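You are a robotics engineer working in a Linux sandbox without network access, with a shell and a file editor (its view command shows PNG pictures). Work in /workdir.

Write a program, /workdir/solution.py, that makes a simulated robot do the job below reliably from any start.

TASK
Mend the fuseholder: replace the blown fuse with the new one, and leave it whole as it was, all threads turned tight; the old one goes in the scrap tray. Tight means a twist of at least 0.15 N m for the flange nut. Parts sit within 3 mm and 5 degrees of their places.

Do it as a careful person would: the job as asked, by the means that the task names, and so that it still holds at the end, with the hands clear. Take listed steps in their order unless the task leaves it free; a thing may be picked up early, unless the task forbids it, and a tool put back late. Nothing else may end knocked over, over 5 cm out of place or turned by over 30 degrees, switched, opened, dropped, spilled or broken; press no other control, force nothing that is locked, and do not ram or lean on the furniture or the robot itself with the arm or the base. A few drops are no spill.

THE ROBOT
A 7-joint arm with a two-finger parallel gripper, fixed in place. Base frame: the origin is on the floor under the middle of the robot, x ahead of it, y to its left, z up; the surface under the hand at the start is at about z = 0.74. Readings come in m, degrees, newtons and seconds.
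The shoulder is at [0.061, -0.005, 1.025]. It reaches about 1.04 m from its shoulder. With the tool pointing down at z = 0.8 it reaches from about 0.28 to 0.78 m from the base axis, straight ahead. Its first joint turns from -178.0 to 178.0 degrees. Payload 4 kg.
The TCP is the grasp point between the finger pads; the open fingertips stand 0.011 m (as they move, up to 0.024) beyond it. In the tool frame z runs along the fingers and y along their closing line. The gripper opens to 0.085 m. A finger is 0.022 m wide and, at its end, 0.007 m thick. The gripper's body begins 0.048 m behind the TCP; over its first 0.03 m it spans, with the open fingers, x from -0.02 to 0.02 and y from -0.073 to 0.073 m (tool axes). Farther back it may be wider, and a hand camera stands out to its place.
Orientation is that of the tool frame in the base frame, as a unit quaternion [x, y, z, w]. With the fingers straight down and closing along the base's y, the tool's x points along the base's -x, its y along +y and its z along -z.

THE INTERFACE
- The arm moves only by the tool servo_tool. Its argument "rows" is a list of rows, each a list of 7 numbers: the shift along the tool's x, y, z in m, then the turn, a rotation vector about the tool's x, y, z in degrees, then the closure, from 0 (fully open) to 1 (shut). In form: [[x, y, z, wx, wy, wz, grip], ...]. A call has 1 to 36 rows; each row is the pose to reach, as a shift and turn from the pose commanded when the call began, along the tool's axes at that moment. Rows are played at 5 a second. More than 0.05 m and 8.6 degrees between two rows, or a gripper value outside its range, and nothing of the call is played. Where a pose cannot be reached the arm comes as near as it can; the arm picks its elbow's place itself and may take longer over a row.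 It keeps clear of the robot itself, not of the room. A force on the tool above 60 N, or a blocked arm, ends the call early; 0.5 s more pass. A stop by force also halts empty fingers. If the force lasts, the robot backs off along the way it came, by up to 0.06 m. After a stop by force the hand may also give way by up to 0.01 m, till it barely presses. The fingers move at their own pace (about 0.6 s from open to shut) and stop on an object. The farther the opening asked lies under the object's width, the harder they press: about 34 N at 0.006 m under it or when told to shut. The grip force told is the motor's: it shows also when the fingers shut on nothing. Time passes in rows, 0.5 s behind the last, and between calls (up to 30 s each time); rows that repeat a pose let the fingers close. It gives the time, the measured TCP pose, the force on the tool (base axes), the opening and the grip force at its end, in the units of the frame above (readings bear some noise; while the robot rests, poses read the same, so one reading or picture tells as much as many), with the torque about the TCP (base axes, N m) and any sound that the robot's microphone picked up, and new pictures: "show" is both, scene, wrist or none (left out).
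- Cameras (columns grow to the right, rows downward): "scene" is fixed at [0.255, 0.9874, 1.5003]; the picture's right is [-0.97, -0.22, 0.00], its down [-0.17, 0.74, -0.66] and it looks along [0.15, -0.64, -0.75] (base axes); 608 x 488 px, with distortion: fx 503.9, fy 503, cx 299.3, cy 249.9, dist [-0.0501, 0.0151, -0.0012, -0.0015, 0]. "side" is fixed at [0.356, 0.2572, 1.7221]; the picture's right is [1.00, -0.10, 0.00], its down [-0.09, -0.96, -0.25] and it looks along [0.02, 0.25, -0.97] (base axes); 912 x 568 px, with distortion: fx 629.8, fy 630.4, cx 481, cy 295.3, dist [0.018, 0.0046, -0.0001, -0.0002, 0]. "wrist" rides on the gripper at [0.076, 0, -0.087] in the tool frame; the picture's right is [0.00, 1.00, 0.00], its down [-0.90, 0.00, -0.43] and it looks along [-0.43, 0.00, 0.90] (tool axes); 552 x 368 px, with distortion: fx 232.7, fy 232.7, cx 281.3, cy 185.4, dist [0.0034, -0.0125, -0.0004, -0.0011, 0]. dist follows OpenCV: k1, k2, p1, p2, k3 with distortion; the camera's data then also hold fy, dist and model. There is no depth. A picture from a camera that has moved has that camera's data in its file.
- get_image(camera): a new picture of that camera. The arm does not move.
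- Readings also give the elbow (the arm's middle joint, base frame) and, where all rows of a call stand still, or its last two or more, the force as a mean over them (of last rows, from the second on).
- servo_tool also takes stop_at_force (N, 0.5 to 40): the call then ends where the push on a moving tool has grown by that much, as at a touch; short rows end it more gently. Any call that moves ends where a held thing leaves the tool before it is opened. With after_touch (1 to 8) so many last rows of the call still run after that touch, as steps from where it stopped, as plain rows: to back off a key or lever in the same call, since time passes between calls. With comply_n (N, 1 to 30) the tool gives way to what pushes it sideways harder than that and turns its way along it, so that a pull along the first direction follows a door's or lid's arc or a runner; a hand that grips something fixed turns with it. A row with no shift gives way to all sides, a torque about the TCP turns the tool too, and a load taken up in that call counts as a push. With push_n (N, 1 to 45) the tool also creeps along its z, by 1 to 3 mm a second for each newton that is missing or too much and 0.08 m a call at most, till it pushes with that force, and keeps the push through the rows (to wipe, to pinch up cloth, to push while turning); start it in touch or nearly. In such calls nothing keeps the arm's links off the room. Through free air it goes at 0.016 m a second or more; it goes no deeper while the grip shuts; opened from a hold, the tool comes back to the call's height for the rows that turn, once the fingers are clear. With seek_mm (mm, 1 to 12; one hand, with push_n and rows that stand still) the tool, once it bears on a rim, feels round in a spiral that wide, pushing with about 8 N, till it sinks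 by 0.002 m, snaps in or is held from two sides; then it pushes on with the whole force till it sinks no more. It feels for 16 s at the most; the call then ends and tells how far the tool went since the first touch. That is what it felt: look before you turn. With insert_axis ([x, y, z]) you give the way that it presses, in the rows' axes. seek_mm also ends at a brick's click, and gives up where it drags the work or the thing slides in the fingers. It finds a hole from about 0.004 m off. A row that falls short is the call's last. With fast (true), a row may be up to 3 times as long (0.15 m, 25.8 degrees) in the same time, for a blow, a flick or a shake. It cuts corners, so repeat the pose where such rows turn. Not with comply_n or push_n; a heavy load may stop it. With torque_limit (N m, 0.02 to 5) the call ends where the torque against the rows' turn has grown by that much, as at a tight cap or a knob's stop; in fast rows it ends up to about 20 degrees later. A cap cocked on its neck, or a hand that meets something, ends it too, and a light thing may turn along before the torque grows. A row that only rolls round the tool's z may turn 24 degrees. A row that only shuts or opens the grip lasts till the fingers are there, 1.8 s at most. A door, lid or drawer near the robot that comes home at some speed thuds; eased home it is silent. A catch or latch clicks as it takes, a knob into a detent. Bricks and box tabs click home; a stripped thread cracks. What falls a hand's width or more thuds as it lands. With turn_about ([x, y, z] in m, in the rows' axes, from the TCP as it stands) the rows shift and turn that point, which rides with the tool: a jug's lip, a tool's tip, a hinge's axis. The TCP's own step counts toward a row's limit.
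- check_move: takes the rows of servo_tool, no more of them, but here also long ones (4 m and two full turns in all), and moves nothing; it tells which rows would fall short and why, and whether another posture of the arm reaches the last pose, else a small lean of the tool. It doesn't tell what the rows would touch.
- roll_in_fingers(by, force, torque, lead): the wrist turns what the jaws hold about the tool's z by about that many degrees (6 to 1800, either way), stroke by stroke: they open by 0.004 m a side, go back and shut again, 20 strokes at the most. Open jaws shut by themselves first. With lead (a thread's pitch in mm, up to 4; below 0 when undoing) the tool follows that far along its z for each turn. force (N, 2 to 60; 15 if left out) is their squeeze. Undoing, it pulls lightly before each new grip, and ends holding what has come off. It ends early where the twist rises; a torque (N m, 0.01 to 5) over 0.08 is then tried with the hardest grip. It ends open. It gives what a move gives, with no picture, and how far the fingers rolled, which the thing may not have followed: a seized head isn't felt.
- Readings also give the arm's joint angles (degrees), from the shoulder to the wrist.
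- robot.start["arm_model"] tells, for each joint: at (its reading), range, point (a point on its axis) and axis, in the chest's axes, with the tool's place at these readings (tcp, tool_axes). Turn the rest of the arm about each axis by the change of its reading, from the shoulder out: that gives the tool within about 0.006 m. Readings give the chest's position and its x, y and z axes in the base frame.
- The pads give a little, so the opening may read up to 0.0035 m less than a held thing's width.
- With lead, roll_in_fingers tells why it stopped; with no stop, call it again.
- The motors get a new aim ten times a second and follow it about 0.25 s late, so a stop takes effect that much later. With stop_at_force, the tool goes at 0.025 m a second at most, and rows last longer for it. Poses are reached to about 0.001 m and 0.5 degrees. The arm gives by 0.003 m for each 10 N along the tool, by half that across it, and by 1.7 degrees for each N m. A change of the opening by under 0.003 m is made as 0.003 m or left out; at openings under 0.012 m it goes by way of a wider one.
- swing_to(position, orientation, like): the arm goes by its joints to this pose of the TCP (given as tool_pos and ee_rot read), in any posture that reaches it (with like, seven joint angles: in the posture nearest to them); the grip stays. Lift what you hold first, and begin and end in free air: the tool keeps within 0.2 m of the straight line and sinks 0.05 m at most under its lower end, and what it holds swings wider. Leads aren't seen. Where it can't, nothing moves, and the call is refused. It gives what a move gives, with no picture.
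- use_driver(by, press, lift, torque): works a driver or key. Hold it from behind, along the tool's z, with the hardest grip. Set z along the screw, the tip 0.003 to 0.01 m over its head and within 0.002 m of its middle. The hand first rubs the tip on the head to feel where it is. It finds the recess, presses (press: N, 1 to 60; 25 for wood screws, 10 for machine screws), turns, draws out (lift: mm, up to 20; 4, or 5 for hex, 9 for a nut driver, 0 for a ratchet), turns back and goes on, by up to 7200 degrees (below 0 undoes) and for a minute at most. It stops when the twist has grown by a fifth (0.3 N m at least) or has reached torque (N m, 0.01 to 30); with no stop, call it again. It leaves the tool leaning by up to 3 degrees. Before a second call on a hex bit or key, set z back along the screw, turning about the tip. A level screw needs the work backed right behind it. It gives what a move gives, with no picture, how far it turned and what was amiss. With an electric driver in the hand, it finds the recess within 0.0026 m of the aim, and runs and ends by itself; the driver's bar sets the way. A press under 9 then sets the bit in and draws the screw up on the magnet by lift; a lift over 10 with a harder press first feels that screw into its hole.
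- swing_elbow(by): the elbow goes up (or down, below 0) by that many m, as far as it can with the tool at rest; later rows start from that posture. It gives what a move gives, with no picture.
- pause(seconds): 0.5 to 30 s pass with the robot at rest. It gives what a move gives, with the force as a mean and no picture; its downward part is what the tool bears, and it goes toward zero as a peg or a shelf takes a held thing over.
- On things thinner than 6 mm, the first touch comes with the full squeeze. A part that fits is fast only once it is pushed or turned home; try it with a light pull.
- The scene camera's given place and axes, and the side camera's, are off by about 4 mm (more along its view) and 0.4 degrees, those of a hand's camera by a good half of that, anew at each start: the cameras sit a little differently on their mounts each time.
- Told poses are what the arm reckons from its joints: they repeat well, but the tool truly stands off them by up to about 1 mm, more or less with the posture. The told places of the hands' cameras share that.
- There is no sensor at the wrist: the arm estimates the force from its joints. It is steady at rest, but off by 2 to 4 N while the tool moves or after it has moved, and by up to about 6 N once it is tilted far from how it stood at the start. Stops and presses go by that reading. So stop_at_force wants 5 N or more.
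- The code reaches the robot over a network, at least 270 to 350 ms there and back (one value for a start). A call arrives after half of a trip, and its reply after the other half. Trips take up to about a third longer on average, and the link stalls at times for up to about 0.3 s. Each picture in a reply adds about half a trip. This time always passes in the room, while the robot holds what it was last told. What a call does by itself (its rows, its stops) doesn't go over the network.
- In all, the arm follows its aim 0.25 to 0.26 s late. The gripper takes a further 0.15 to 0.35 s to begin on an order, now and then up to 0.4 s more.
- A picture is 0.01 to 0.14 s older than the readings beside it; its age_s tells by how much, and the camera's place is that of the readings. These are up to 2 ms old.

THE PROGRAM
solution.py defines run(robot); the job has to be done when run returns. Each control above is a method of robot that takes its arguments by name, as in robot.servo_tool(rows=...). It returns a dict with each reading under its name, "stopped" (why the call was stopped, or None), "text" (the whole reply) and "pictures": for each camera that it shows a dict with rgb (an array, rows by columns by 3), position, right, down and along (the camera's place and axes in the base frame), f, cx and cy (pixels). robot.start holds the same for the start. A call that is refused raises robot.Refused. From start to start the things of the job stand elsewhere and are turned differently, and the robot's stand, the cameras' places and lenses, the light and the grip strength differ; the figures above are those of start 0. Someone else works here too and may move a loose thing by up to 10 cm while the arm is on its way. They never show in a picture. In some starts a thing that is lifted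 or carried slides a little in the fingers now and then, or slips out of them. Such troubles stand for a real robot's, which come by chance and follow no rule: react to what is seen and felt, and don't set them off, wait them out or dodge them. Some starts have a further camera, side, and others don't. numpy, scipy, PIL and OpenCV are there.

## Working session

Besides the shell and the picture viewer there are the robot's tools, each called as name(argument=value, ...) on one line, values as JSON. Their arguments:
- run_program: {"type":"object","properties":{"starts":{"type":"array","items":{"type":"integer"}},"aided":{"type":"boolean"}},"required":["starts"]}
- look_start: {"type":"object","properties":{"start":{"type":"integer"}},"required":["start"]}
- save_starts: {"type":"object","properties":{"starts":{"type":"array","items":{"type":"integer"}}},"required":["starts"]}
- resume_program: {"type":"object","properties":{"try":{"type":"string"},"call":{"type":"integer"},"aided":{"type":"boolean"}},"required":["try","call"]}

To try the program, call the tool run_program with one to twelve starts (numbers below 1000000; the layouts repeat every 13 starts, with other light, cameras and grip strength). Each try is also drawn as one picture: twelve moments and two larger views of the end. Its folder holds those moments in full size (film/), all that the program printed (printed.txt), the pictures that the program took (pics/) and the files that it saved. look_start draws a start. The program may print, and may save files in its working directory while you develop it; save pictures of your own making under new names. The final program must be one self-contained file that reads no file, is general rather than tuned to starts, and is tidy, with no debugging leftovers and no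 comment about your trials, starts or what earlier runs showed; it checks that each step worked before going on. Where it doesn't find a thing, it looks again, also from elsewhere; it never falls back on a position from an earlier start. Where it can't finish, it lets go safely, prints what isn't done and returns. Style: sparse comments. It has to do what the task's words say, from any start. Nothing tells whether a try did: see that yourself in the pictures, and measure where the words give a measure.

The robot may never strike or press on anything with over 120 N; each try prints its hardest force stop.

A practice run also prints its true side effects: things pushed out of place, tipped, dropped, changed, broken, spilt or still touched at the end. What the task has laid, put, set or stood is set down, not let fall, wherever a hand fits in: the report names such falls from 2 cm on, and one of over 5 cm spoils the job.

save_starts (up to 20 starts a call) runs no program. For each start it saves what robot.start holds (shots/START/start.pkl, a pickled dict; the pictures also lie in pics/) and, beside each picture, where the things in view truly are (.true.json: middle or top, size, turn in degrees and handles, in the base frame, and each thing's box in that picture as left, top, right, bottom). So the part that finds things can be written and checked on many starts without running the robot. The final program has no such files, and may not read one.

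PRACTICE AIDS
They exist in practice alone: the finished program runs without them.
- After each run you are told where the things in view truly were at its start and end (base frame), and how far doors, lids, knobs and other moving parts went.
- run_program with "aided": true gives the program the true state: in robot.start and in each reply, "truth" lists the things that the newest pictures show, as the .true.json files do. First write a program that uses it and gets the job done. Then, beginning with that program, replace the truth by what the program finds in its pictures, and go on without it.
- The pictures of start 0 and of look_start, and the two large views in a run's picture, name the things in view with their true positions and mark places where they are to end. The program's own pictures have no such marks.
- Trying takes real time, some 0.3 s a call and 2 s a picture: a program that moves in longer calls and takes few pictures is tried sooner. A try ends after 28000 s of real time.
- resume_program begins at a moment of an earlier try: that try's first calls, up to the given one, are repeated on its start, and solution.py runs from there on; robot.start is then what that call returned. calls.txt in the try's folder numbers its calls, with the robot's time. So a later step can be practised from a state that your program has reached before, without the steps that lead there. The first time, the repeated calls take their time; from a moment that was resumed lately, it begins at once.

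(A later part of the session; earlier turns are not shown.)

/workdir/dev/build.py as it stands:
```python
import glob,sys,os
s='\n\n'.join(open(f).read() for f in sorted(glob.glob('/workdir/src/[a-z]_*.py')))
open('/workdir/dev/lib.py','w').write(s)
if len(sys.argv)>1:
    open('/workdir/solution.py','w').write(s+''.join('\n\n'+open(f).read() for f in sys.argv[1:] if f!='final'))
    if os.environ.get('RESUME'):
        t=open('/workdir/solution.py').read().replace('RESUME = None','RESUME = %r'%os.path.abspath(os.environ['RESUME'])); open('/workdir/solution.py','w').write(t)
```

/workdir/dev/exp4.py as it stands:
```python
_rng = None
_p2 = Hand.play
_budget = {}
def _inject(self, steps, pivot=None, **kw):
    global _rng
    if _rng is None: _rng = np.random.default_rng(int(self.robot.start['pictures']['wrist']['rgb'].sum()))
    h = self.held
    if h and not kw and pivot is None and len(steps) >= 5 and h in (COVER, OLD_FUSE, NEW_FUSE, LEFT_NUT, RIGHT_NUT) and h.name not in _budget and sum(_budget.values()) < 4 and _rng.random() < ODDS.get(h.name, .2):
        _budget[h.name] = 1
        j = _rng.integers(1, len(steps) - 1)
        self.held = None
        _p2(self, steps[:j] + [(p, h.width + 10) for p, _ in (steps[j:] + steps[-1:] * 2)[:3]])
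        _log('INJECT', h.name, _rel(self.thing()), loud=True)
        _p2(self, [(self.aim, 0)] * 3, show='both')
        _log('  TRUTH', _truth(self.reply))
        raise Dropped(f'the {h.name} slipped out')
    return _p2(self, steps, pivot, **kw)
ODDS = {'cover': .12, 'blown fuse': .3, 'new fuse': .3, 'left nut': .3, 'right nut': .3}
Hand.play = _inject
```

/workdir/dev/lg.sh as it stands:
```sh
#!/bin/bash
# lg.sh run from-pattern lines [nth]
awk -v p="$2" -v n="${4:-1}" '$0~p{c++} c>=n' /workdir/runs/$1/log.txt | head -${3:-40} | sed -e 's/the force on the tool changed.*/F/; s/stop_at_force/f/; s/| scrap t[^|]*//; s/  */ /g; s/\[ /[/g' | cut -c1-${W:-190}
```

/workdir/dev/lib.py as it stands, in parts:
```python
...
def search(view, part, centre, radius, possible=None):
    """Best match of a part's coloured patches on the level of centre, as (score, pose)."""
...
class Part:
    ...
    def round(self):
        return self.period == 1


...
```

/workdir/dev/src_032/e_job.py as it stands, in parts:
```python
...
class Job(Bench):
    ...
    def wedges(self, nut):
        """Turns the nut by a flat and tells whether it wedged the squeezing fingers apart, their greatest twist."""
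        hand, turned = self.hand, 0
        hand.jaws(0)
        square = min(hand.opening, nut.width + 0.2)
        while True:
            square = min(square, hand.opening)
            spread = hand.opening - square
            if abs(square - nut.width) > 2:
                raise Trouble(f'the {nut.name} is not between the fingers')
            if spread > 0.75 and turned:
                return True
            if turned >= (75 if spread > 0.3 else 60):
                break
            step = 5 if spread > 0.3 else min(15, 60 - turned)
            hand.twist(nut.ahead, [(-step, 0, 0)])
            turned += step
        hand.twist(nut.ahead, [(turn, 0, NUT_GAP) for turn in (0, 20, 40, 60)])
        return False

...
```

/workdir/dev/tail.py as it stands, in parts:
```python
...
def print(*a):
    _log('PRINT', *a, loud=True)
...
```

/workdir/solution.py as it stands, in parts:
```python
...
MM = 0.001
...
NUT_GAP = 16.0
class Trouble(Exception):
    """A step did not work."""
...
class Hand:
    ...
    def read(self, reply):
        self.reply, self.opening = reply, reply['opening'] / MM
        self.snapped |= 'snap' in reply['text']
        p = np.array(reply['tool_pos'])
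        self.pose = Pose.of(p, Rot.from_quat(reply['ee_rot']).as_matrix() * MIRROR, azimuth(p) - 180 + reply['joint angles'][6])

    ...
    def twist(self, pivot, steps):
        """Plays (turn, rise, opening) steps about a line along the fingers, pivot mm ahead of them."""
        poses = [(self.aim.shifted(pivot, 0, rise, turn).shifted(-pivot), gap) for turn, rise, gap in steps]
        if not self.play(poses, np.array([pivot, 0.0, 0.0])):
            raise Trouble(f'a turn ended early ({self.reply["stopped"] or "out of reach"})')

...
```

```bash
cd /workdir && python - <<'E'
p='src/e_job.py'; s=open(p).read()
s=s.replace("""            if abs(square - nut.width) > 2:
                raise Trouble(f'the {nut.name} is not between the fingers')
            if spread""","""            if abs(square - nut.width) > 2 or hand.pose.p[2] - hand.aim.p[2] > 2 * MM:
                raise Trouble(f'the {nut.name} is not well between the fingers')
            if spread""")
s=s.replace("""        hand.twist(nut.ahead, [(turn, 0, NUT_GAP) for turn in (0, 20, 40, 60)])
        return False""","""        hand.twist(nut.ahead, [(turn, 0, NUT_GAP) for turn in (0, 15, 30, 45, 60, 60)])
        return False""")
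open(p,'w').write(s)
E
python dev/build.py final && cp solution.py dev/sol_032.py; python dev/build.py dev/tail.py dev/exp4.py
```

```text
(no output)
```

run_program(starts=[137,138,139,140,141,142,143,144,145,146,147,148], aided=true)

```text
start 137: the program ran to its end; ended at 728 s after 263 calls; force stops 0; side effects: none; picture: runs/033_start137/film.png
truly, at the start (base frame, m): new fuse middle [0.421, 0.626, 0.747], turned 4.0 degrees; flange nut middle [0.449, 0.449, 0.784], turned -45.0 degrees; flange nut middle [0.492, 0.406, 0.784], turned -45.0 degrees; amber cover middle [0.47, 0.428, 0.783], turned -45.0 degrees; blown fuse middle [0.47, 0.428, 0.781], turned -45.0 degrees; scrap tray top [0.607, 0.2, 0.744], turned -40.0 degrees
truly, at the end (base frame, m): new fuse middle [0.421, 0.626, 0.747], turned 4.0 degrees; flange nut middle [0.272, 0.428, 0.745], turned -15.0 degrees; flange nut middle [0.456, 0.216, 0.745], turned -15.0 degrees; amber cover middle [0.372, 0.329, 0.758], turned -44.0 degrees; blown fuse middle [0.41, 0.367, 0.747], turned -45.0 degrees; scrap tray top [0.607, 0.2, 0.744], turned -40.0 degrees; nut driver middle [0.697, 0.336, 0.807], turned -45.0 degrees; leaflet middle [0.759, 0.536, 0.873], turned -32.0 degrees; scrap tray middle [0.607, 0.2, 0.751], turned -40.0 degrees
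8 troubles, 5 seeks; Not done: put the blown fuse in the scrap tray; fit the n

start 138: the program ran to its end; ended at 1003 s after 358 calls; force stops 0; side effects: none; picture: runs/033_start138/film.png
truly, at the start (base frame, m): new fuse middle [0.371, 0.348, 0.747], turned -23.0 degrees; flange nut middle [0.585, 0.1, 0.784], turned -90.0 degrees; flange nut middle [0.585, 0.039, 0.784], turned -90.0 degrees; amber cover middle [0.585, 0.07, 0.783], turned -90.0 degrees; blown fuse middle [0.585, 0.07, 0.781], turned -90.0 degrees; scrap tray top [0.558, -0.17, 0.744], turned -99.0 degrees; nut driver middle [0.68, -0.155, 0.807], turned -90.0 degrees; scrap tray middle [0.558, -0.17, 0.751], turned -99.0 degrees; leaflet middle [0.792, 0.185, 0.873], turned -71.0 degrees
truly, at the end (base frame, m): new fuse middle [0.586, 0.07, 0.781], turned -90.0 degrees; flange nut middle [0.585, 0.1, 0.784], turned -45.0 degrees; flange nut middle [0.585, 0.039, 0.784], turned -45.0 degrees; amber cover middle [0.585, 0.07, 0.783], turned -90.0 degrees; blown fuse middle [0.551, -0.169, 0.751], turned -114.0 degrees; scrap tray top [0.558, -0.17, 0.744], turned -99.0 degrees; leaflet middle [0.792, 0.185, 0.873], turned -71.0 degrees; nut driver middle [0.68, -0.155, 0.807], turned -90.0 degrees; scrap tray middle [0.558, -0.17, 0.751], turned -99.0 degrees
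3 troubles, 0 seeks; The fuseholder is mended.

start 139: the program ran to its end; ended at 1005 s after 368 calls; force stops 0; side effects: none; picture: runs/033_start139/film.png
truly, at the start (base frame, m): new fuse middle [0.231, 0.511, 0.747], turned 32.0 degrees; flange nut middle [0.378, 0.52, 0.784], turned -45.0 degrees; flange nut middle [0.421, 0.477, 0.784], turned -45.0 degrees; amber cover middle [0.4, 0.498, 0.783], turned -45.0 degrees; blown fuse middle [0.4, 0.498, 0.781], turned -45.0 degrees; scrap tray top [0.538, 0.3, 0.744], turned -22.0 degrees; scrap tray middle [0.538, 0.3, 0.751], turned -22.0 degrees; nut driver middle [0.626, 0.406, 0.807], turned -45.0 degrees
truly, at the end (base frame, m): new fuse middle [0.4, 0.499, 0.781], turned -46.0 degrees; flange nut middle [0.378, 0.52, 0.784], turned 1.0 degrees; flange nut middle [0.421, 0.477, 0.784], turned 0.0 degrees; amber cover middle [0.4, 0.498, 0.783], turned -45.0 degrees; blown fuse middle [0.537, 0.3, 0.751], turned -22.0 degrees; scrap tray top [0.538, 0.3, 0.744], turned -22.0 degrees; nut driver middle [0.626, 0.406, 0.807], turned -45.0 degrees; scrap tray middle [0.538, 0.3, 0.751], turned -22.0 degrees; leaflet middle [0.689, 0.635, 0.873], turned -33.0 degrees
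2 troubles, 1 seeks; The fuseholder is mended.

start 140: the program ran to its end; ended at 86 s after 50 calls; force stops 0; side effects: fu cover is still touched; picture: runs/033_start140/film.png
truly, at the start (base frame, m): new fuse middle [0.286, 0.652, 0.747], turned -158.0 degrees; flange nut middle [0.484, 0.555, 0.784], turned -45.0 degrees; flange nut middle [0.527, 0.512, 0.784], turned -45.0 degrees; amber cover middle [0.506, 0.534, 0.783], turned -45.0 degrees; blown fuse middle [0.506, 0.534, 0.781], turned -45.0 degrees; scrap tray top [0.664, 0.33, 0.744], turned -33.0 degrees
truly, at the end (base frame, m): new fuse middle [0.286, 0.652, 0.747], turned -158.0 degrees; flange nut middle [0.484, 0.555, 0.784], turned -45.0 degrees; flange nut middle [0.527, 0.512, 0.784], turned -45.0 degrees; amber cover middle [0.408, 0.434, 0.758], turned -45.0 degrees; blown fuse middle [0.506, 0.534, 0.781], turned -45.0 degrees; scrap tray top [0.664, 0.33, 0.744], turned -33.0 degrees; scrap tray middle [0.664, 0.33, 0.751], turned -33.0 degrees; nut driver middle [0.732, 0.442, 0.807], turned -45.0 degrees; leaflet middle [0.706, 0.754, 0.873], turned -62.0 degrees
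7 troubles, 0 seeks; Not done: take the cover off; take the left nut off; take

start 141: the program ran to its end; ended at 1193 s after 432 calls; force stops 0; side effects: none; picture: runs/033_start141/film.png
truly, at the start (base frame, m): new fuse middle [0.393, 0.008, 0.747], turned 77.0 degrees; flange nut middle [0.585, 0.0, 0.784], turned -90.0 degrees; flange nut middle [0.585, -0.061, 0.784], turned -90.0 degrees; amber cover middle [0.585, -0.03, 0.783], turned -90.0 degrees; blown fuse middle [0.585, -0.03, 0.781], turned -90.0 degrees; scrap tray top [0.489, -0.25, 0.744], turned -84.0 degrees; scrap tray middle [0.489, -0.25, 0.751], turned -84.0 degrees; nut driver middle [0.68, -0.255, 0.807], turned -90.0 degrees
truly, at the end (base frame, m): new fuse middle [0.586, -0.03, 0.781], turned 90.0 degrees; flange nut middle [0.585, 0.0, 0.784], turned -47.0 degrees; flange nut middle [0.585, -0.061, 0.784], turned -48.0 degrees; amber cover middle [0.4, -0.081, 0.762], turned -85.0 degrees; blown fuse middle [0.489, -0.248, 0.751], turned -84.0 degrees; scrap tray top [0.489, -0.25, 0.744], turned -84.0 degrees; scrap tray middle [0.489, -0.25, 0.751], turned -84.0 degrees; nut driver middle [0.68, -0.255, 0.807], turned -90.0 degrees; leaflet middle [0.794, 0.098, 0.873], turned -70.0 degrees
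7 troubles, 7 seeks; Not done: put the cover on; lift the hand clear

start 142: the program ran to its end; ended at 1702 s after 505 calls; force stops 0; side effects: none; picture: runs/033_start142/film.png
truly, at the start (base frame, m): new fuse middle [0.46, 0.289, 0.747], turned -93.0 degrees; flange nut middle [0.59, 0.449, 0.784], turned -45.0 degrees; flange nut middle [0.633, 0.406, 0.784], turned -45.0 degrees; amber cover middle [0.612, 0.428, 0.783], turned -45.0 degrees; blown fuse middle [0.612, 0.428, 0.781], turned -45.0 degrees; scrap tray top [0.688, 0.163, 0.744], turned -37.0 degrees
truly, at the end (base frame, m): new fuse middle [0.612, 0.428, 0.781], turned -45.0 degrees; flange nut middle [0.59, 0.449, 0.784], turned 57.0 degrees; flange nut middle [0.633, 0.406, 0.784], turned -6.0 degrees; amber cover middle [0.612, 0.428, 0.783], turned -45.0 degrees; blown fuse middle [0.687, 0.165, 0.751], turned -37.0 degrees; scrap tray top [0.689, 0.163, 0.744], turned -37.0 degrees; nut driver middle [0.838, 0.336, 0.807], turned -45.0 degrees; leaflet middle [0.739, 0.674, 0.873], turned -49.0 degrees; scrap tray middle [0.689, 0.163, 0.751], turned -37.0 degrees
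3 troubles, 9 seeks; The fuseholder is mended.

start 143: the program ran to its end; ended at 1205 s after 406 calls; force stops 0; side effects: none; picture: runs/033_start143/film.png
truly, at the start (base frame, m): new fuse middle [0.316, 0.624, 0.747], turned -154.0 degrees; flange nut middle [0.413, 0.485, 0.784], turned -45.0 degrees; flange nut middle [0.456, 0.442, 0.784], turned -45.0 degrees; amber cover middle [0.435, 0.463, 0.783], turned -45.0 degrees; blown fuse middle [0.435, 0.463, 0.781], turned -45.0 degrees; scrap tray top [0.588, 0.244, 0.744], turned -36.0 degrees
truly, at the end (base frame, m): new fuse middle [0.435, 0.464, 0.781], turned 135.0 degrees; flange nut middle [0.413, 0.485, 0.784], turned -1.0 degrees; flange nut middle [0.456, 0.442, 0.784], turned 179.0 degrees; amber cover middle [0.435, 0.463, 0.783], turned -45.0 degrees; blown fuse middle [0.587, 0.246, 0.751], turned -36.0 degrees; scrap tray top [0.589, 0.244, 0.744], turned -36.0 degrees; nut driver middle [0.661, 0.371, 0.807], turned -45.0 degrees; scrap tray middle [0.589, 0.244, 0.751], turned -36.0 degrees; leaflet middle [0.684, 0.691, 0.873], turned -60.0 degrees
2 troubles, 3 seeks; The fuseholder is mended.

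start 144: the program ran to its end; ended at 1506 s after 483 calls; force stops 0; side effects: none; picture: runs/033_start144/film.png
truly, at the start (base frame, m): new fuse middle [0.329, 0.654, 0.747], turned -35.0 degrees; flange nut middle [0.519, 0.449, 0.784], turned -45.0 degrees; flange nut middle [0.563, 0.406, 0.784], turned -45.0 degrees; amber cover middle [0.541, 0.428, 0.783], turned -45.0 degrees; blown fuse middle [0.541, 0.428, 0.781], turned -45.0 degrees; scrap tray top [0.67, 0.22, 0.744], turned -29.0 degrees
truly, at the end (base frame, m): new fuse middle [0.329, 0.654, 0.747], turned -35.0 degrees; flange nut middle [0.343, 0.429, 0.745], turned -15.0 degrees; flange nut middle [0.539, 0.258, 0.745], turned -15.0 degrees; amber cover middle [0.441, 0.329, 0.758], turned -45.0 degrees; blown fuse middle [0.506, 0.329, 0.747], turned -48.0 degrees; scrap tray top [0.663, 0.176, 0.744], turned -29.0 degrees; scrap tray middle [0.663, 0.176, 0.751], turned -29.0 degrees; nut driver middle [0.767, 0.336, 0.807], turned -45.0 degrees
6 troubles, 25 seeks; Not done: put the blown fuse in the scrap tray; fit the n

start 145: the program ran to its end; ended at 1740 s after 762 calls; force stops 0; side effects: none; picture: runs/033_start145/film.png
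truly, at the start (base frame, m): new fuse middle [0.315, 0.581, 0.747], turned -103.0 degrees; flange nut middle [0.555, 0.485, 0.784], turned -45.0 degrees; flange nut middle [0.598, 0.441, 0.784], turned -45.0 degrees; amber cover middle [0.576, 0.463, 0.783], turned -45.0 degrees; blown fuse middle [0.576, 0.463, 0.781], turned -45.0 degrees; scrap tray top [0.685, 0.251, 0.744], turned -35.0 degrees
truly, at the end (base frame, m): new fuse middle [0.576, 0.462, 0.781], turned -45.0 degrees; flange nut middle [0.555, 0.485, 0.784], turned -4.0 degrees; flange nut middle [0.598, 0.441, 0.784], turned -5.0 degrees; amber cover middle [0.477, 0.363, 0.758], turned -45.0 degrees; blown fuse middle [0.684, 0.252, 0.751], turned -36.0 degrees; scrap tray top [0.685, 0.251, 0.744], turned -35.0 degrees; scrap tray middle [0.685, 0.251, 0.751], turned -35.0 degrees; nut driver middle [0.803, 0.371, 0.807], turned -45.0 degrees; leaflet middle [0.795, 0.643, 0.873], turned -33.0 degrees
9 troubles, 7 seeks; Not done: put the cover on; lift the hand clear

start 146: the program ran to its end; ended at 1502 s after 679 calls; force stops 0; side effects: none; picture: runs/033_start146/film.png
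truly, at the start (base frame, m): new fuse middle [0.295, 0.297, 0.747], turned 86.0 degrees; flange nut middle [0.519, 0.379, 0.784], turned -45.0 degrees; flange nut middle [0.563, 0.335, 0.784], turned -45.0 degrees; amber cover middle [0.541, 0.357, 0.783], turned -45.0 degrees; blown fuse middle [0.541, 0.357, 0.781], turned -45.0 degrees; scrap tray top [0.685, 0.186, 0.744], turned -43.0 degrees
truly, at the end (base frame, m): new fuse middle [0.541, 0.357, 0.781], turned 135.0 degrees; flange nut middle [0.519, 0.379, 0.784], turned 0.0 degrees; flange nut middle [0.563, 0.335, 0.784], turned -1.0 degrees; amber cover middle [0.44, 0.258, 0.758], turned -45.0 degrees; blown fuse middle [0.681, 0.183, 0.751], turned -29.0 degrees; scrap tray top [0.686, 0.188, 0.744], turned -44.0 degrees; scrap tray middle [0.686, 0.188, 0.751], turned -44.0 degrees; nut driver middle [0.767, 0.265, 0.807], turned -45.0 degrees; leaflet middle [0.815, 0.518, 0.873], turned -52.0 degrees
8 troubles, 1 seeks; Not done: put the cover on; lift the hand clear

start 147: the program ran to its end; ended at 1168 s after 399 calls; force stops 0; side effects: none; picture: runs/033_start147/film.png
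truly, at the start (base frame, m): new fuse middle [0.29, 0.69, 0.747], turned -165.0 degrees; flange nut middle [0.519, 0.52, 0.784], turned -45.0 degrees; flange nut middle [0.563, 0.477, 0.784], turned -45.0 degrees; amber cover middle [0.541, 0.499, 0.783], turned -45.0 degrees; blown fuse middle [0.541, 0.499, 0.781], turned -45.0 degrees; scrap tray top [0.592, 0.3, 0.744], turned -11.0 degrees
truly, at the end (base frame, m): new fuse middle [0.541, 0.499, 0.781], turned 135.0 degrees; flange nut middle [0.519, 0.52, 0.784], turned -4.0 degrees; flange nut middle [0.563, 0.477, 0.784], turned -5.0 degrees; amber cover middle [0.541, 0.499, 0.783], turned -45.0 degrees; blown fuse middle [0.592, 0.301, 0.751], turned -11.0 degrees; scrap tray top [0.592, 0.301, 0.744], turned -11.0 degrees; nut driver middle [0.767, 0.407, 0.807], turned -45.0 degrees; scrap tray middle [0.592, 0.301, 0.751], turned -11.0 degrees; leaflet middle [0.799, 0.651, 0.873], turned -38.0 degrees
1 troubles, 4 seeks; The fuseholder is mended.

start 148: the program ran to its end; ended at 1839 s after 590 calls; force stops 0; side effects: none; picture: runs/033_start148/film.png
truly, at the start (base frame, m): new fuse middle [0.55, 0.341, 0.747], turned 136.0 degrees; flange nut middle [0.585, 0.1, 0.784], turned -90.0 degrees; flange nut middle [0.585, 0.039, 0.784], turned -90.0 degrees; amber cover middle [0.585, 0.07, 0.783], turned -90.0 degrees; blown fuse middle [0.585, 0.07, 0.781], turned -90.0 degrees; scrap tray top [0.458, -0.119, 0.744], turned -65.0 degrees; nut driver middle [0.68, -0.155, 0.807], turned -90.0 degrees; scrap tray middle [0.458, -0.119, 0.751], turned -65.0 degrees
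truly, at the end (base frame, m): new fuse middle [0.55, 0.341, 0.747], turned 136.0 degrees; flange nut middle [0.446, 0.23, 0.745], turned -60.0 degrees; flange nut middle [0.363, -0.008, 0.745], turned -61.0 degrees; amber cover middle [0.446, 0.091, 0.758], turned -90.0 degrees; blown fuse middle [0.467, -0.082, 0.751], turned -119.0 degrees; scrap tray top [0.468, -0.085, 0.744], turned -65.0 degrees; scrap tray middle [0.468, -0.085, 0.751], turned -65.0 degrees; nut driver middle [0.68, -0.155, 0.807], turned -90.0 degrees; leaflet middle [0.937, -0.015, 0.873], turned -101.0 degrees
6 troubles, 36 seeks; Not done: put the blown fuse in the scrap tray; fit the n
```

```bash
cd /workdir; for s in 137 140 141 144 145 146 148; do echo == $s; grep -v "> seek\|PRINT Trouble" runs/033_start$s/loud.txt | sed -e 's/  */ /g; s/ 0\. 0\. \]/]/' | cut -c1-120 | head -16; grep TRUTH runs/033_start$s/log.txt | sed -e 's/  */ /g' | cut -c1-330; done
```

```text
== 137
 226.4 INJECT left nut [-140. -140.3 -2.1 0.2 -0.1 0.4]
 228.3 ! set_down Dropped the left nut slipped out
 411.4 INJECT right nut [ 139.9 -161.6 -0.9 -0.4 -0. 0.3]
 413.3 ! set_down Dropped the right nut slipped out
 460.1 INJECT blown fuse [ 0.7 -0.5 41.1 0.4 0.1 0.1]
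 461.9 ! fetch Dropped the blown fuse slipped out
 480.7 ! grasp Trouble the blown fuse was not gripped squarely
 521.5 < seek FUSE_ON_SIDE [ 4.5 23. 0. 264.6]
 558.4 < seek FUSE_ON_SIDE [ -0.1 22.8 0. 264.8]
 558.4 > drag OLD_FUSE FUSE_ON_SIDE
 570.6 ! drag Trouble nothing was there to touch
 609.1 < seek FUSE_ON_SIDE [ 7.5 22.7 0. 265.2]
 609.1 > drag OLD_FUSE FUSE_ON_SIDE
 621.6 ! drag Trouble nothing was there to touch
 660.5 < seek FUSE_ON_SIDE [ 1.9 23. 0. 265.2]
 660.5 > drag OLD_FUSE FUSE_ON_SIDE
 228.3 TRUTH new fus [-175.5 104.5 -14.9] y49 t0 | flange [-140.6 -141.5 -14.9] y31 t0 | flange [30.7 -0.1 23.1] y0 t0 | amber c [ 0.8 -139.5 -14.9] y1 t0 | blown f [-0.4 -0.2 19.1] y0 t0 | scrap t [257.9 -63.6 -14.9] y5 t0
 413.3 TRUTH new fus [-175.5 104.5 -14.9] y49 t0 | flange [-139.9 -140.7 -14.9] y30 t0 | flange [ 132.4 -151.7 -14.9] y31 t0 | amber c [ 0.8 -139.5 -14.9] y1 t0 | blown f [-0.4 -0.2 19.1] y0 t0 | scrap t [257.9 -63.6 -14.9] y5 t0
 461.9 TRUTH new fus [-175.5 104.5 -14.9] y49 t0 | flange [-139.9 -140.7 -14.9] y30 t0 | flange [ 140.2 -159.5 -14.9] y30 t0 | amber c [ 0.8 -139.5 -14.9] y1 t0 | blown f [ 0.6 -85.8 -14.9] y0 t180 | scrap t [257.9 -63.6 -14.9] y5 t0
== 140
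 51.4 ! set_down Trouble the cover found no rest
 57.1 ! set_down Trouble the cover found no rest
 62.9 ! set_down Trouble the cover found no rest
 68.6 ! set_down Trouble the cover found no rest
 74.2 ! set_down Trouble the cover found no rest
 80.0 ! set_down Trouble the cover found no rest
 85.8 ! set_down Trouble the cover found no rest
 85.8 PRINT Not done: take the cover off; take the left nut off; take the right nut off; put the blown fuse in the scrap
 85.8 END holder [506.1 533.9 755.1 -44.9] mount [ 0.1 0.8 2.6 0.4 -0.1 -0. ] cpu 5
== 141
 403.9 INJECT right nut [ 46.7 -66.8 11.6 13.5 0.3 -0.1]
 405.8 ! set_down Dropped the right nut slipped out
 913.7 INJECT cover [ 8.1 -12.7 45.9 -0.3 0.1 -0.3]
 915.6 ! insert Dropped the cover slipped out
 949.4 < seek COVER [ 51.3 -165.1 -15. 186.1]
 980.6 < seek COVER [ 49.6 -179.7 -15. 185.1]
1011.3 < seek COVER [ 51.5 -178.9 -15. 185.6]
1019.6 ! grasp Trouble the cover was not gripped squarely
1053.7 < seek COVER [ 49.4 -180.3 -15. 185.5]
1062.3 ! grasp Trouble the cover was not gripped squarely
1096.0 < seek COVER [ 49.5 -181.1 -15. 185.4]
1104.2 ! grasp Trouble the cover was not gripped squarely
1137.8 < seek COVER [ 49.6 -182.8 -15. 185.4]
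1146.0 ! grasp Trouble the cover was not gripped squarely
1180.2 < seek COVER [ 50. -183.5 -15. 185.5]
1188.6 ! grasp Trouble the cover was not gripped squarely
 405.8 TRUTH new fus [ -37.9 -191.8 -14.7] y-13 t0 | flange [ -20. -119.7 -14.7] y30 t0 | flange [ 44.9 -52.7 0.3] y46 t0 | amber c [ 121.1 -219.6 -14.7] y0 t0 | blown f [-0.2 0.3 19.3] y0 t0 | scrap t [220. -95.4 -14.7] y6 t0
 915.6 TRUTH new fus [-0.2 1.3 19.3] y0 t0 | flange [-30.2 0.2 23.3] y43 t0 | flange [30.8 0.3 23.3] y42 t0 | amber c [ 50.1 -178.7 -14.7] y5 t90 | blown f [218. -95.5 -10.7] y6 t0 | scrap t [220. -95.4 -14.7] y6 t0
== 144
 431.2 INJECT blown fuse [ 69.9 -16.8 45.7 4.6 0.3 -0. ]
 433.1 ! locate Dropped the blown fuse slipped out
 475.0 < seek FUSE_ON_SIDE [ 61.3 -10.8 0. 94.]
 513.5 < seek FUSE_ON_SIDE [ 60.9 -11. 0. 93.9]
 513.5 > drag OLD_FUSE FUSE_ON_SIDE
 532.1 ! drag Trouble nothing was there to touch
 573.0 < seek FUSE_ON_SIDE [ 60.7 -11.1 0. 93.5]
 573.0 > drag OLD_FUSE FUSE_ON_SIDE
 624.6 < seek FUSE_ON_SIDE [ 60.9 -11.2 0. 93.2]
 663.3 < seek FUSE_ON_SIDE [ 61.2 -11.2 0. 93.4]
 663.3 > drag OLD_FUSE FUSE_ON_SIDE
 714.5 < seek FUSE_ON_SIDE [207.4 -15.7 -15. 286.4]
 757.7 < seek FUSE_ON_SIDE [250.7 -87.4 -11. 285.9]
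 795.0 < seek FUSE_ON_SIDE [240.6 -99.2 -15. 106.5]
 831.8 < seek FUSE_ON_SIDE [239.2 -91.3 -11. 286.2]
 831.8 > drag OLD_FUSE FUSE_ON_SIDE
 433.1 TRUTH new fus [-309.9 8.7 -15.2] y10 t0 | flange [-140. -139.5 -15.2] y30 t0 | flange [ 119.4 -120.3 -15.2] y30 t0 | amber c [ -0. -140.1 -15.2] y0 t0 | blown f [ 45.7 -93.9 -15.2] y-3 t180 | scrap t [238.5 -53.9 -15.2] y16 t0
== 145
 47.3 INJECT cover [ 0.4 -97.9 11.8 0.2 0.2 -0. ]
 49.4 ! set_down Dropped the cover slipped out
 82.5 < seek COVER [ -0.1 -97.6 -15. 180.2]
 82.5 > drag COVER COVER
 122.9 < seek COVER [ -4.8 -92.9 -15. 180.3]
 152.6 < seek COVER [ -4.4 -93.9 -15. 180.1]
 152.6 > drag COVER COVER
 193.2 < seek COVER [ -4.7 -90. -15. 180.3]
 222.8 < seek COVER [ -4.6 -90.7 -15. 180.2]
 222.8 > drag COVER COVER
 262.5 < seek COVER [ -4.6 -131.4 -15. 180.2]
 276.0 HOLD cover true-believed [ 3.3 -0.6 0.6] tilt 180
 468.3 INJECT left nut [-131.8 -128.6 -1.7 2.4 0.1 0.2]
 469.9 ! set_down Dropped the left nut slipped out
 503.0 < seek LEFT_NUT [-112.2 -104.7 -15. 45.1]
1009.6 INJECT right nut [ 75.2 -100.5 31.9 15. -0. -0.1]
 49.4 TRUTH new fus [-268.2 -101. -14.6] y-58 t0 | flange [-30.6 0.6 23.4] y-0 t0 | flange [31. -0.1 23.4] y-0 t0 | amber c [ -0.2 -97.7 -14.6] y-0 t90 | blown f [-0.2 -0.1 19.4] y-0 t0 | scrap t [226.8 -73.1 -14.6] y10 t0
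 469.9 TRUTH new fus [-268.2 -101.9 -14.6] y-58 t0 | flange [-112.6 -104.4 -14.6] y37 t0 | flange [30.8 -0.2 23.4] y0 t0 | amber c [ 2.7 -140.2 -14.6] y0 t180 | blown f [-0.4 -0.2 19.4] y0 t0 | scrap t [226.8 -72.6 -14.6] y10 t0
1011.4 TRUTH new fus [ 0.4 -0.9 19.4] y0 t0 | flange [-30.8 0.4 23.4] y41 t0 | flange [ 83.3 -113.2 -14.6] y43 t0 | amber c [ 2.7 -140.2 -14.6] y0 t180 | blown f [225.4 -72.6 -10.6] y9 t0 | scrap t [226.8 -72.6 -14.6] y10 t0
== 146
 50.1 INJECT cover [ -0. -42.1 46. -0. -0.1 0.4]
 52.2 ! set_down Dropped the cover slipped out
 86.8 < seek COVER [ 6.6 -113.7 -15. 191.7]
 99.9 HOLD cover true-believed [0.2 1. 0.9] tilt 180
 488.9 INJECT blown fuse [220.3 -26.1 3.4 16.6 -0.2 0.1]
 490.7 ! set_down Dropped the blown fuse slipped out
 505.4 > drag OLD_FUSE OLD_FUSE
 998.3 HOLD cover true-believed [3.8 0.8 0.2] tilt 180
1003.0 HOLD cover true-believed [3.4 0. 0.8] tilt 180
1010.1 HOLD cover true-believed [3.3 0.5 0.5] tilt 180
1017.1 HOLD cover true-believed [1.1 0.1 0.1] tilt 179
1024.1 HOLD cover true-believed [1.3 0.8 0.1] tilt 178
1031.5 HOLD cover true-believed [ 1.5 0.2 -0.3] tilt 179
1038.6 HOLD cover true-believed [-1.2 0.3 0.1] tilt 178
1045.8 HOLD cover true-believed [-0.7 0.4 -0.3] tilt 178
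1052.9 HOLD cover true-believed [-0.7 0.1 -0.3] tilt 178
 52.2 TRUTH new fus [-131.8 -215.6 -14.6] y-49 t0 | flange [-31. 0.6 23.4] y-0 t0 | flange [31.2 0.5 23.4] y-0 t0 | amber c [ 6.3 -113.3 -14.6] y12 t180 | blown f [ 0.1 0.6 19.4] y-0 t0 | scrap t [222.8 -18.9 -14.6] y2 t0
 490.7 TRUTH new fus [-131.4 -216. -14.6] y-49 t0 | flange [-180.3 -119.2 -14.6] y30 t0 | flange [ 139.3 -140. -14.6] y30 t0 | amber c [ 0. -139.5 -14.6] y0 t180 | blown f [218.4 -26.8 -10.6] y17 t0 | scrap t [222.6 -18.3 -14.6] y2 t0
== 148
 428.6 INJECT blown fuse [ 178. -117.3 19.2 23.5 -0.3 0.2]
 430.5 ! locate Dropped the blown fuse slipped out
 471.4 < seek FUSE_ON_SIDE [ 216.4 -165.1 -15. 114.6]
 509.0 < seek FUSE_ON_SIDE [ 194.6 -163.9 -11. 294.9]
 546.4 < seek FUSE_ON_SIDE [ 188.3 -166.9 -11. 294.9]
 546.4 > drag OLD_FUSE FUSE_ON_SIDE
 596.5 < seek FUSE_ON_SIDE [142.9 -69.2 -15. 294.7]
 633.6 < seek FUSE_ON_SIDE [142. -70.2 -15. 294.6]
 633.6 > drag OLD_FUSE FUSE_ON_SIDE
 685.3 < seek FUSE_ON_SIDE [145.1 -70.9 -15. 295.1]
 724.4 < seek FUSE_ON_SIDE [ 188.3 -148.9 -11. 115.3]
 763.3 < seek FUSE_ON_SIDE [144.8 -70.6 -15. 295.2]
 800.4 < seek FUSE_ON_SIDE [ 184.2 -150.9 -11. 115.5]
 839.4 < seek FUSE_ON_SIDE [143.6 -71.4 -15. 295.5]
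 876.0 < seek FUSE_ON_SIDE [ 62.4 12.7 0. 269.9]
 876.0 ! locate Trouble the blown fuse could not be located
 430.5 TRUTH new fus [-271.5 -36.4 -14.7] y46 t0 | flange [-160. -139.9 -14.7] y30 t0 | amber c [ -21. -139.4 -14.7] y0 t0 | blown f [ 185.9 -128.5 -10.7] y-29 t180 | scrap t [ 188.9 -127.5 -14.7] y25 t0
```

```bash
cd /workdir && W=200 dev/lg.sh 033_start140 "> take_cover_off" 42 | cut -c1-200
```

```text
 32.9 > take_cover_off
 32.9 > fetch COVER
 36.7 #19 1 [] at [-0.5 -0.1 82.1 -0.1 -0. -0.1] err [0.2 0.5 -0.1] F [0.6 -0.3 -1.4] Mz -0.24 op 59.3 gf 0.1 el 1.19 J 51/66/4/86 
 36.7 > grasp COVER
 37.7 #20 1 [] at [0.3 0.4 87. -0.2 -0. -0.1] err [0.5 0. -0. ] F [1.9 1.6 -0.8] Mz -0.11 op 59.3 gf 0.1 el 1.19 J 51/66/4/86 
 40.5 #21 10 ['f'] at [0.3 0.4 41.1 -0.1 -0. -0.1] err [0.5 0. -0.9] F [0.9 0.1 -0.2] Mz -0.06 op 59.3 gf 0.0 el 1.18 J 51/68/4/86 
 42.3 #22 1 [] at [0.3 -0.1 41.6 -0.2 0. -0.3] err [0.1 -0.3 -0.4] F [0.5 -2.5 0.4] Mz -0.11 op 43.3 gf 36.7 el 1.18 J 51/68/4/86 
 42.3 < grasp None
 44.9 #23 9 [] at [-0.1 0.1 75. -0.1 0.1 0.1] err [-0. 0.1 -0. ] F [1.3 0.4 -2.2] Mz -0.13 op 43.3 gf 36.8 el 1.19 J 51/66/3/86 heard: pop
 44.9 < fetch None
 44.9 > set_down
 48.3 #24 13 [] at [0.2 -139.9 30.1 -0.1 0. 0.1] err [0.1 0.1 -0.5] F [-0.4 0.3 0.5] Mz -0.2 op 43.3 gf 36.7 el 1.30 J 53/49/3/86 
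 50.0 #25 8 ['f'] at [0.1 -139.4 27.7 -0.1 0. 0.1] err [0.3 0.5 19.1] F [1.1 -0.9 0.3] Mz -0.29 op 43.3 gf 36.4 el 1.30 J 53/49/3/86 stopped in row 4: F; the commanded pose now lies on the row's line,
 51.4 #26 7 ['f'] at [0.1 -139.4 27.7 -0.1 0. 0.1] err [0.3 0.5 19.1] F [1.2 -0.8 -0.3] Mz -0.3 op 43.3 gf 37.1 el 1.30 J 53/49/3/86 stopped in row 3: F; the commanded pose now lies on the row's line,
 51.4 ! set_down Trouble the cover found no rest
 51.4 PRINT Trouble: the cover found no rest
 51.4 > recover the cover found no rest
 53.0 #27 4 [] at [0.5 -139.1 61.3 -0.1 0.1 0.1] err [0.5 -0.1 0.6] F [1.2 -1.9 -2.5] Mz -0.11 op 43.3 gf 37.1 el 1.31 J 52/46/2/86 
 53.0 > set_down
 54.2 #28 2 [] at [0.2 -140.3 30.6 -0.2 0. 0.1] err [-0.2 -0.2 0. ] F [1.6 -0.2 -1.9] Mz -0.22 op 43.3 gf 37.0 el 1.30 J 52/49/2/85 
 55.7 #29 8 ['f'] at [1. -139.5 27.9 -0.2 0. 0.1] err [0.9 -0.2 19.3] F [0.7 -0.1 -0.9] Mz -0.1 op 43.3 gf 37.2 el 1.30 J 52/49/2/85 stopped in row 4: F; the commanded pose now lies on the row's line,
 57.1 #30 7 ['f'] at [0.8 -139.7 27.9 -0.2 0. 0.1] err [0.6 -0.2 19.3] F [-0.1 -0.1 -0.9] Mz -0.17 op 43.3 gf 36.7 el 1.30 J 52/49/2/85 stopped in row 3: F; the commanded pose now lies on the row's li
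 57.1 ! set_down Trouble the cover found no rest
 57.1 PRINT Trouble: the cover found no rest
 57.1 > recover the cover found no rest
 58.7 #31 4 [] at [1.1 -140.1 60.7 0.5 0. 0. ] err [0. -0.5 -0.2] F [0. 2. -0.5] Mz -0.14 op 43.3 gf 37.0 el 1.31 J 52/46/1/85 
 58.7 > set_down
 59.9 #32 2 [] at [0. -140.6 31. 0.5 -0. -0.1] err [-0.6 -0.3 0.4] F [0.2 -1.2 -0.7] Mz 0.01 op 43.3 gf 36.6 el 1.30 J 52/49/1/85 
 61.4 #33 8 ['f'] at [-0.1 -139.8 27.6 0.5 0. -0.3] err [-0.1 0.4 19. ] F [1.4 -0.4 -0.4] Mz -0.02 op 43.3 gf 36.5 el 1.30 J 52/50/1/85 stopped in row 4: F; the commanded pose now lies on the row's li
 62.9 #34 7 ['f'] at [0.2 -139.7 27.6 0.5 0. -0.3] err [0.2 0.2 19. ] F [0.3 -0.2 -0.7] Mz 0.05 op 43.3 gf 36.3 el 1.30 J 52/50/1/85 stopped in row 3: F; the commanded pose now lies on the row's line,
 62.9 ! set_down Trouble the cover found no rest
 62.9 PRINT Trouble: the cover found no rest
 62.9 > recover the cover found no rest
 64.4 #35 4 [] at [0.3 -140.5 60.2 0.5 0. -0.3] err [-0.5 -0.6 -0.4] F [1.2 -0.9 -2.1] Mz -0.31 op 43.3 gf 36.8 el 1.31 J 52/47/0/85 
 64.4 > set_down
 65.7 #36 2 [] at [0.2 -140.1 30. -0.2 0. -0.3] err [-0.1 0. -0.6] F [1. 0.6 -0.5] Mz -0.05 op 43.3 gf 37.0 el 1.30 J 51/49/0/84 
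 67.2 #37 8 ['f'] at [-0.1 -140.1 27.4 -0.2 -0. -0.1] err [-0.3 0.1 18.8] F [0.3 -0.4 0.6] Mz -0.12 op 43.3 gf 36.8 el 1.30 J 51/49/0/84 stopped in row 4: F; the commanded pose now lies on the row's l
 68.6 #38 7 ['f'] at [-0.1 -140. 27.4 -0.2 -0. -0.1] err [-0.2 0.2 18.8] F [0. -0.3 0.1] Mz -0.11 op 43.3 gf 36.6 el 1.30 J 51/49/0/84 stopped in row 3: F; the commanded pose now lies on the row's lin
 68.6 ! set_down Trouble the cover found no rest
 68.6 PRINT Trouble: the cover found no rest
 68.6 > recover the cover found no rest
 70.2 #39 4 [] at [0.4 -141. 60.7 -0.2 -0. -0.1] err [-0.4 -1. 0.3] F [0.7 -0.8 -0.2] Mz -0.49 op 43.3 gf 37.3 el 1.32 J 51/46/-0/84 
```

View /workdir/runs/033_start140/film.png

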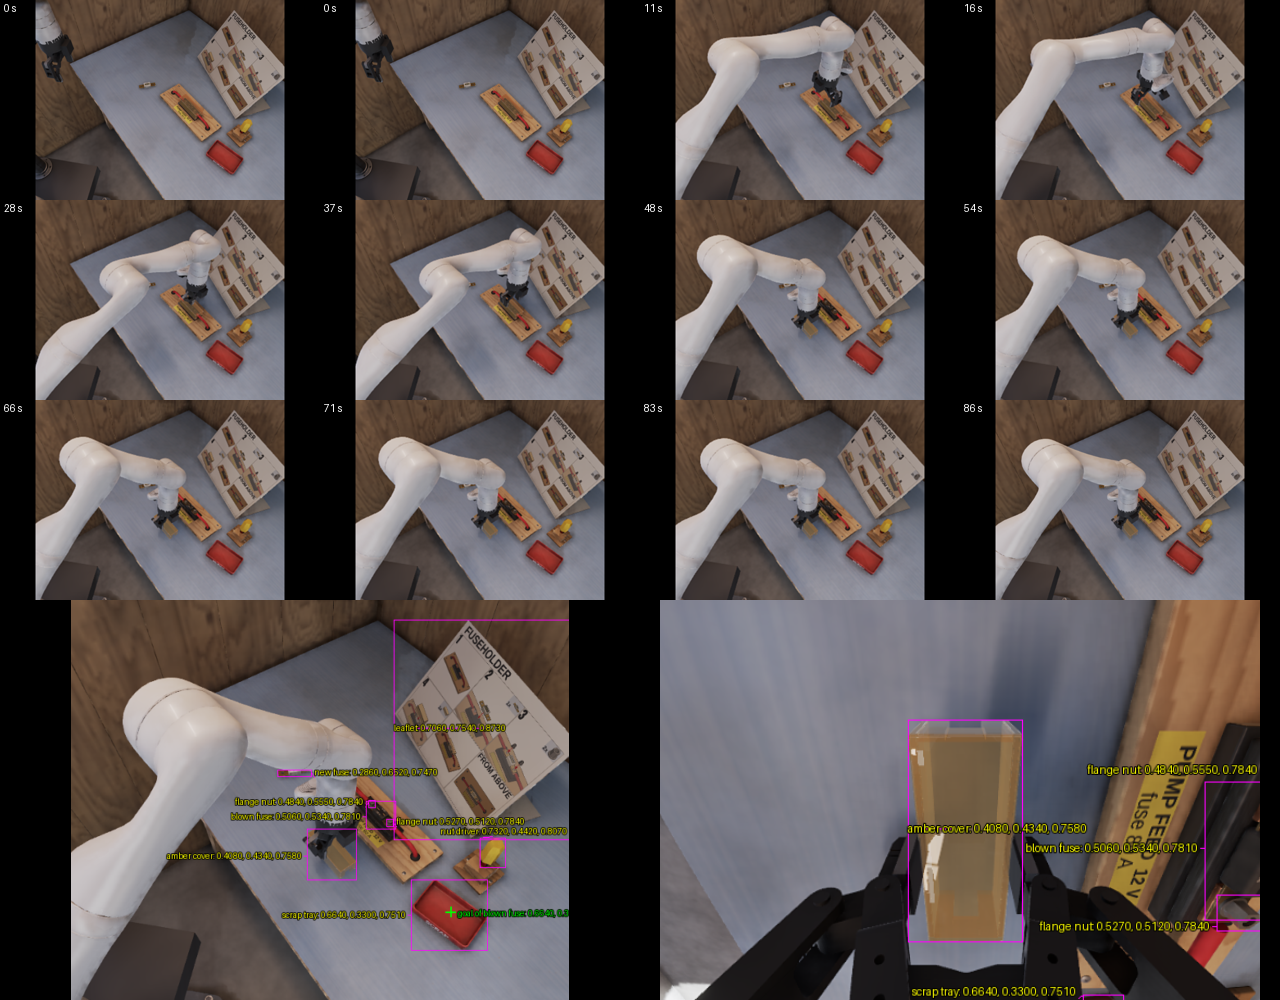

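```bash
cd /workdir && cat > dev/slides.py <<'E'
import sys,glob,re,numpy as np,collections
D=collections.defaultdict(list)
for pat in sys.argv[1:]:
  for f in sorted(glob.glob('/workdir/runs/%s/log.txt'%pat)):
    for l in open(f):
        m=re.search(r'LETGO (\D+) \[\s*(\S+)\s+(\S+)\s+(\S+)',l)
        if m:
            n=m.group(1); u,v,w=map(float,m.groups()[1:])
            on=abs(v)<4 and abs(u)<35
            base={'cover':11,'new fuse':19}.get(n,29.4) if on else -11 if n=='blown fuse' else -15
            D[n.replace('left ','').replace('right ',''),on].append((round(w-base,1),f.split('/')[-2]))
        m=re.search(r'HOLD (\D+) true-believed \[\s*(\S+)\s+(\S+)\s+(\S+?)\s*\] tilt (\d+)',l)
        if m and int(m.group(5))<60 and (abs(float(m.group(2)))>2.5 or abs(float(m.group(4)))>2.5 or int(m.group(5))>2): print(f.split('/')[-2],l.strip())
for k,a in D.items():
    x=np.array([t[0] for t in a]); print(k,len(x),'median',np.median(x),'big:',[t for t in a if abs(t[0]-np.median(x))>1.8])
E
python dev/slides.py '026*' '027*' '028*' '031*' '032*' '033*' | cut -c1-600
```

```text
028_start126 474.9   HOLD new fuse true-believed [-1.5  0.   0.3] tilt 4
032_start129 476.4   HOLD new fuse true-believed [ 1.2 -0.1 -3.2] tilt 3
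('cover', False) 65 median -0.1 big: [(5.4, '027_start104'), (3.1, '028_start124'), (4.0, '033_start145'), (2.0, '033_start145'), (1.8, '033_start146')]
('nut', False) 153 median -0.4 big: [(7.9, '028_start116'), (7.1, '028_start116'), (7.8, '028_start116'), (8.3, '028_start116'), (7.7, '028_start116'), (8.3, '028_start116'), (7.9, '028_start116'), (7.4, '028_start116'), (8.1, '028_start116'), (7.7, '028_start116'), (8.2, '028_start116'), (8.0, '028_start116'), (8.3, '028_start116'), (8.2, '028_start116'), (8.2, '028_start116'), (7.9, '028_start116'), (-2.8, '028_start117'), (9.7, '028_start119'), (9.0, '028_start119'), (-2.2, '028_start121'), (-2.2, '028_start126'), (8.1, '031_start108'), (6.8, '031_start108'), (7.8, '031_start108'), (6.2, '0
('blown fuse', False) 40 median 0.0 big: [(1.9, '026_start101'), (2.4, '026_start113')]
('new fuse', True) 38 median 0.1 big: [(2.4, '027_start104'), (2.0, '032_start127'), (5.0, '032_start129'), (2.3, '032_start135'), (3.3, '033_start142'), (3.1, '033_start145')]
('nut', True) 73 median -0.1 big: []
('cover', True) 33 median -0.2 big: []
('fuse', False) 2 median 5.2 big: [(0.4, '028_start121'), (10.0, '033_start147')]
('new fuse', False) 3 median 33.6 big: []
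```

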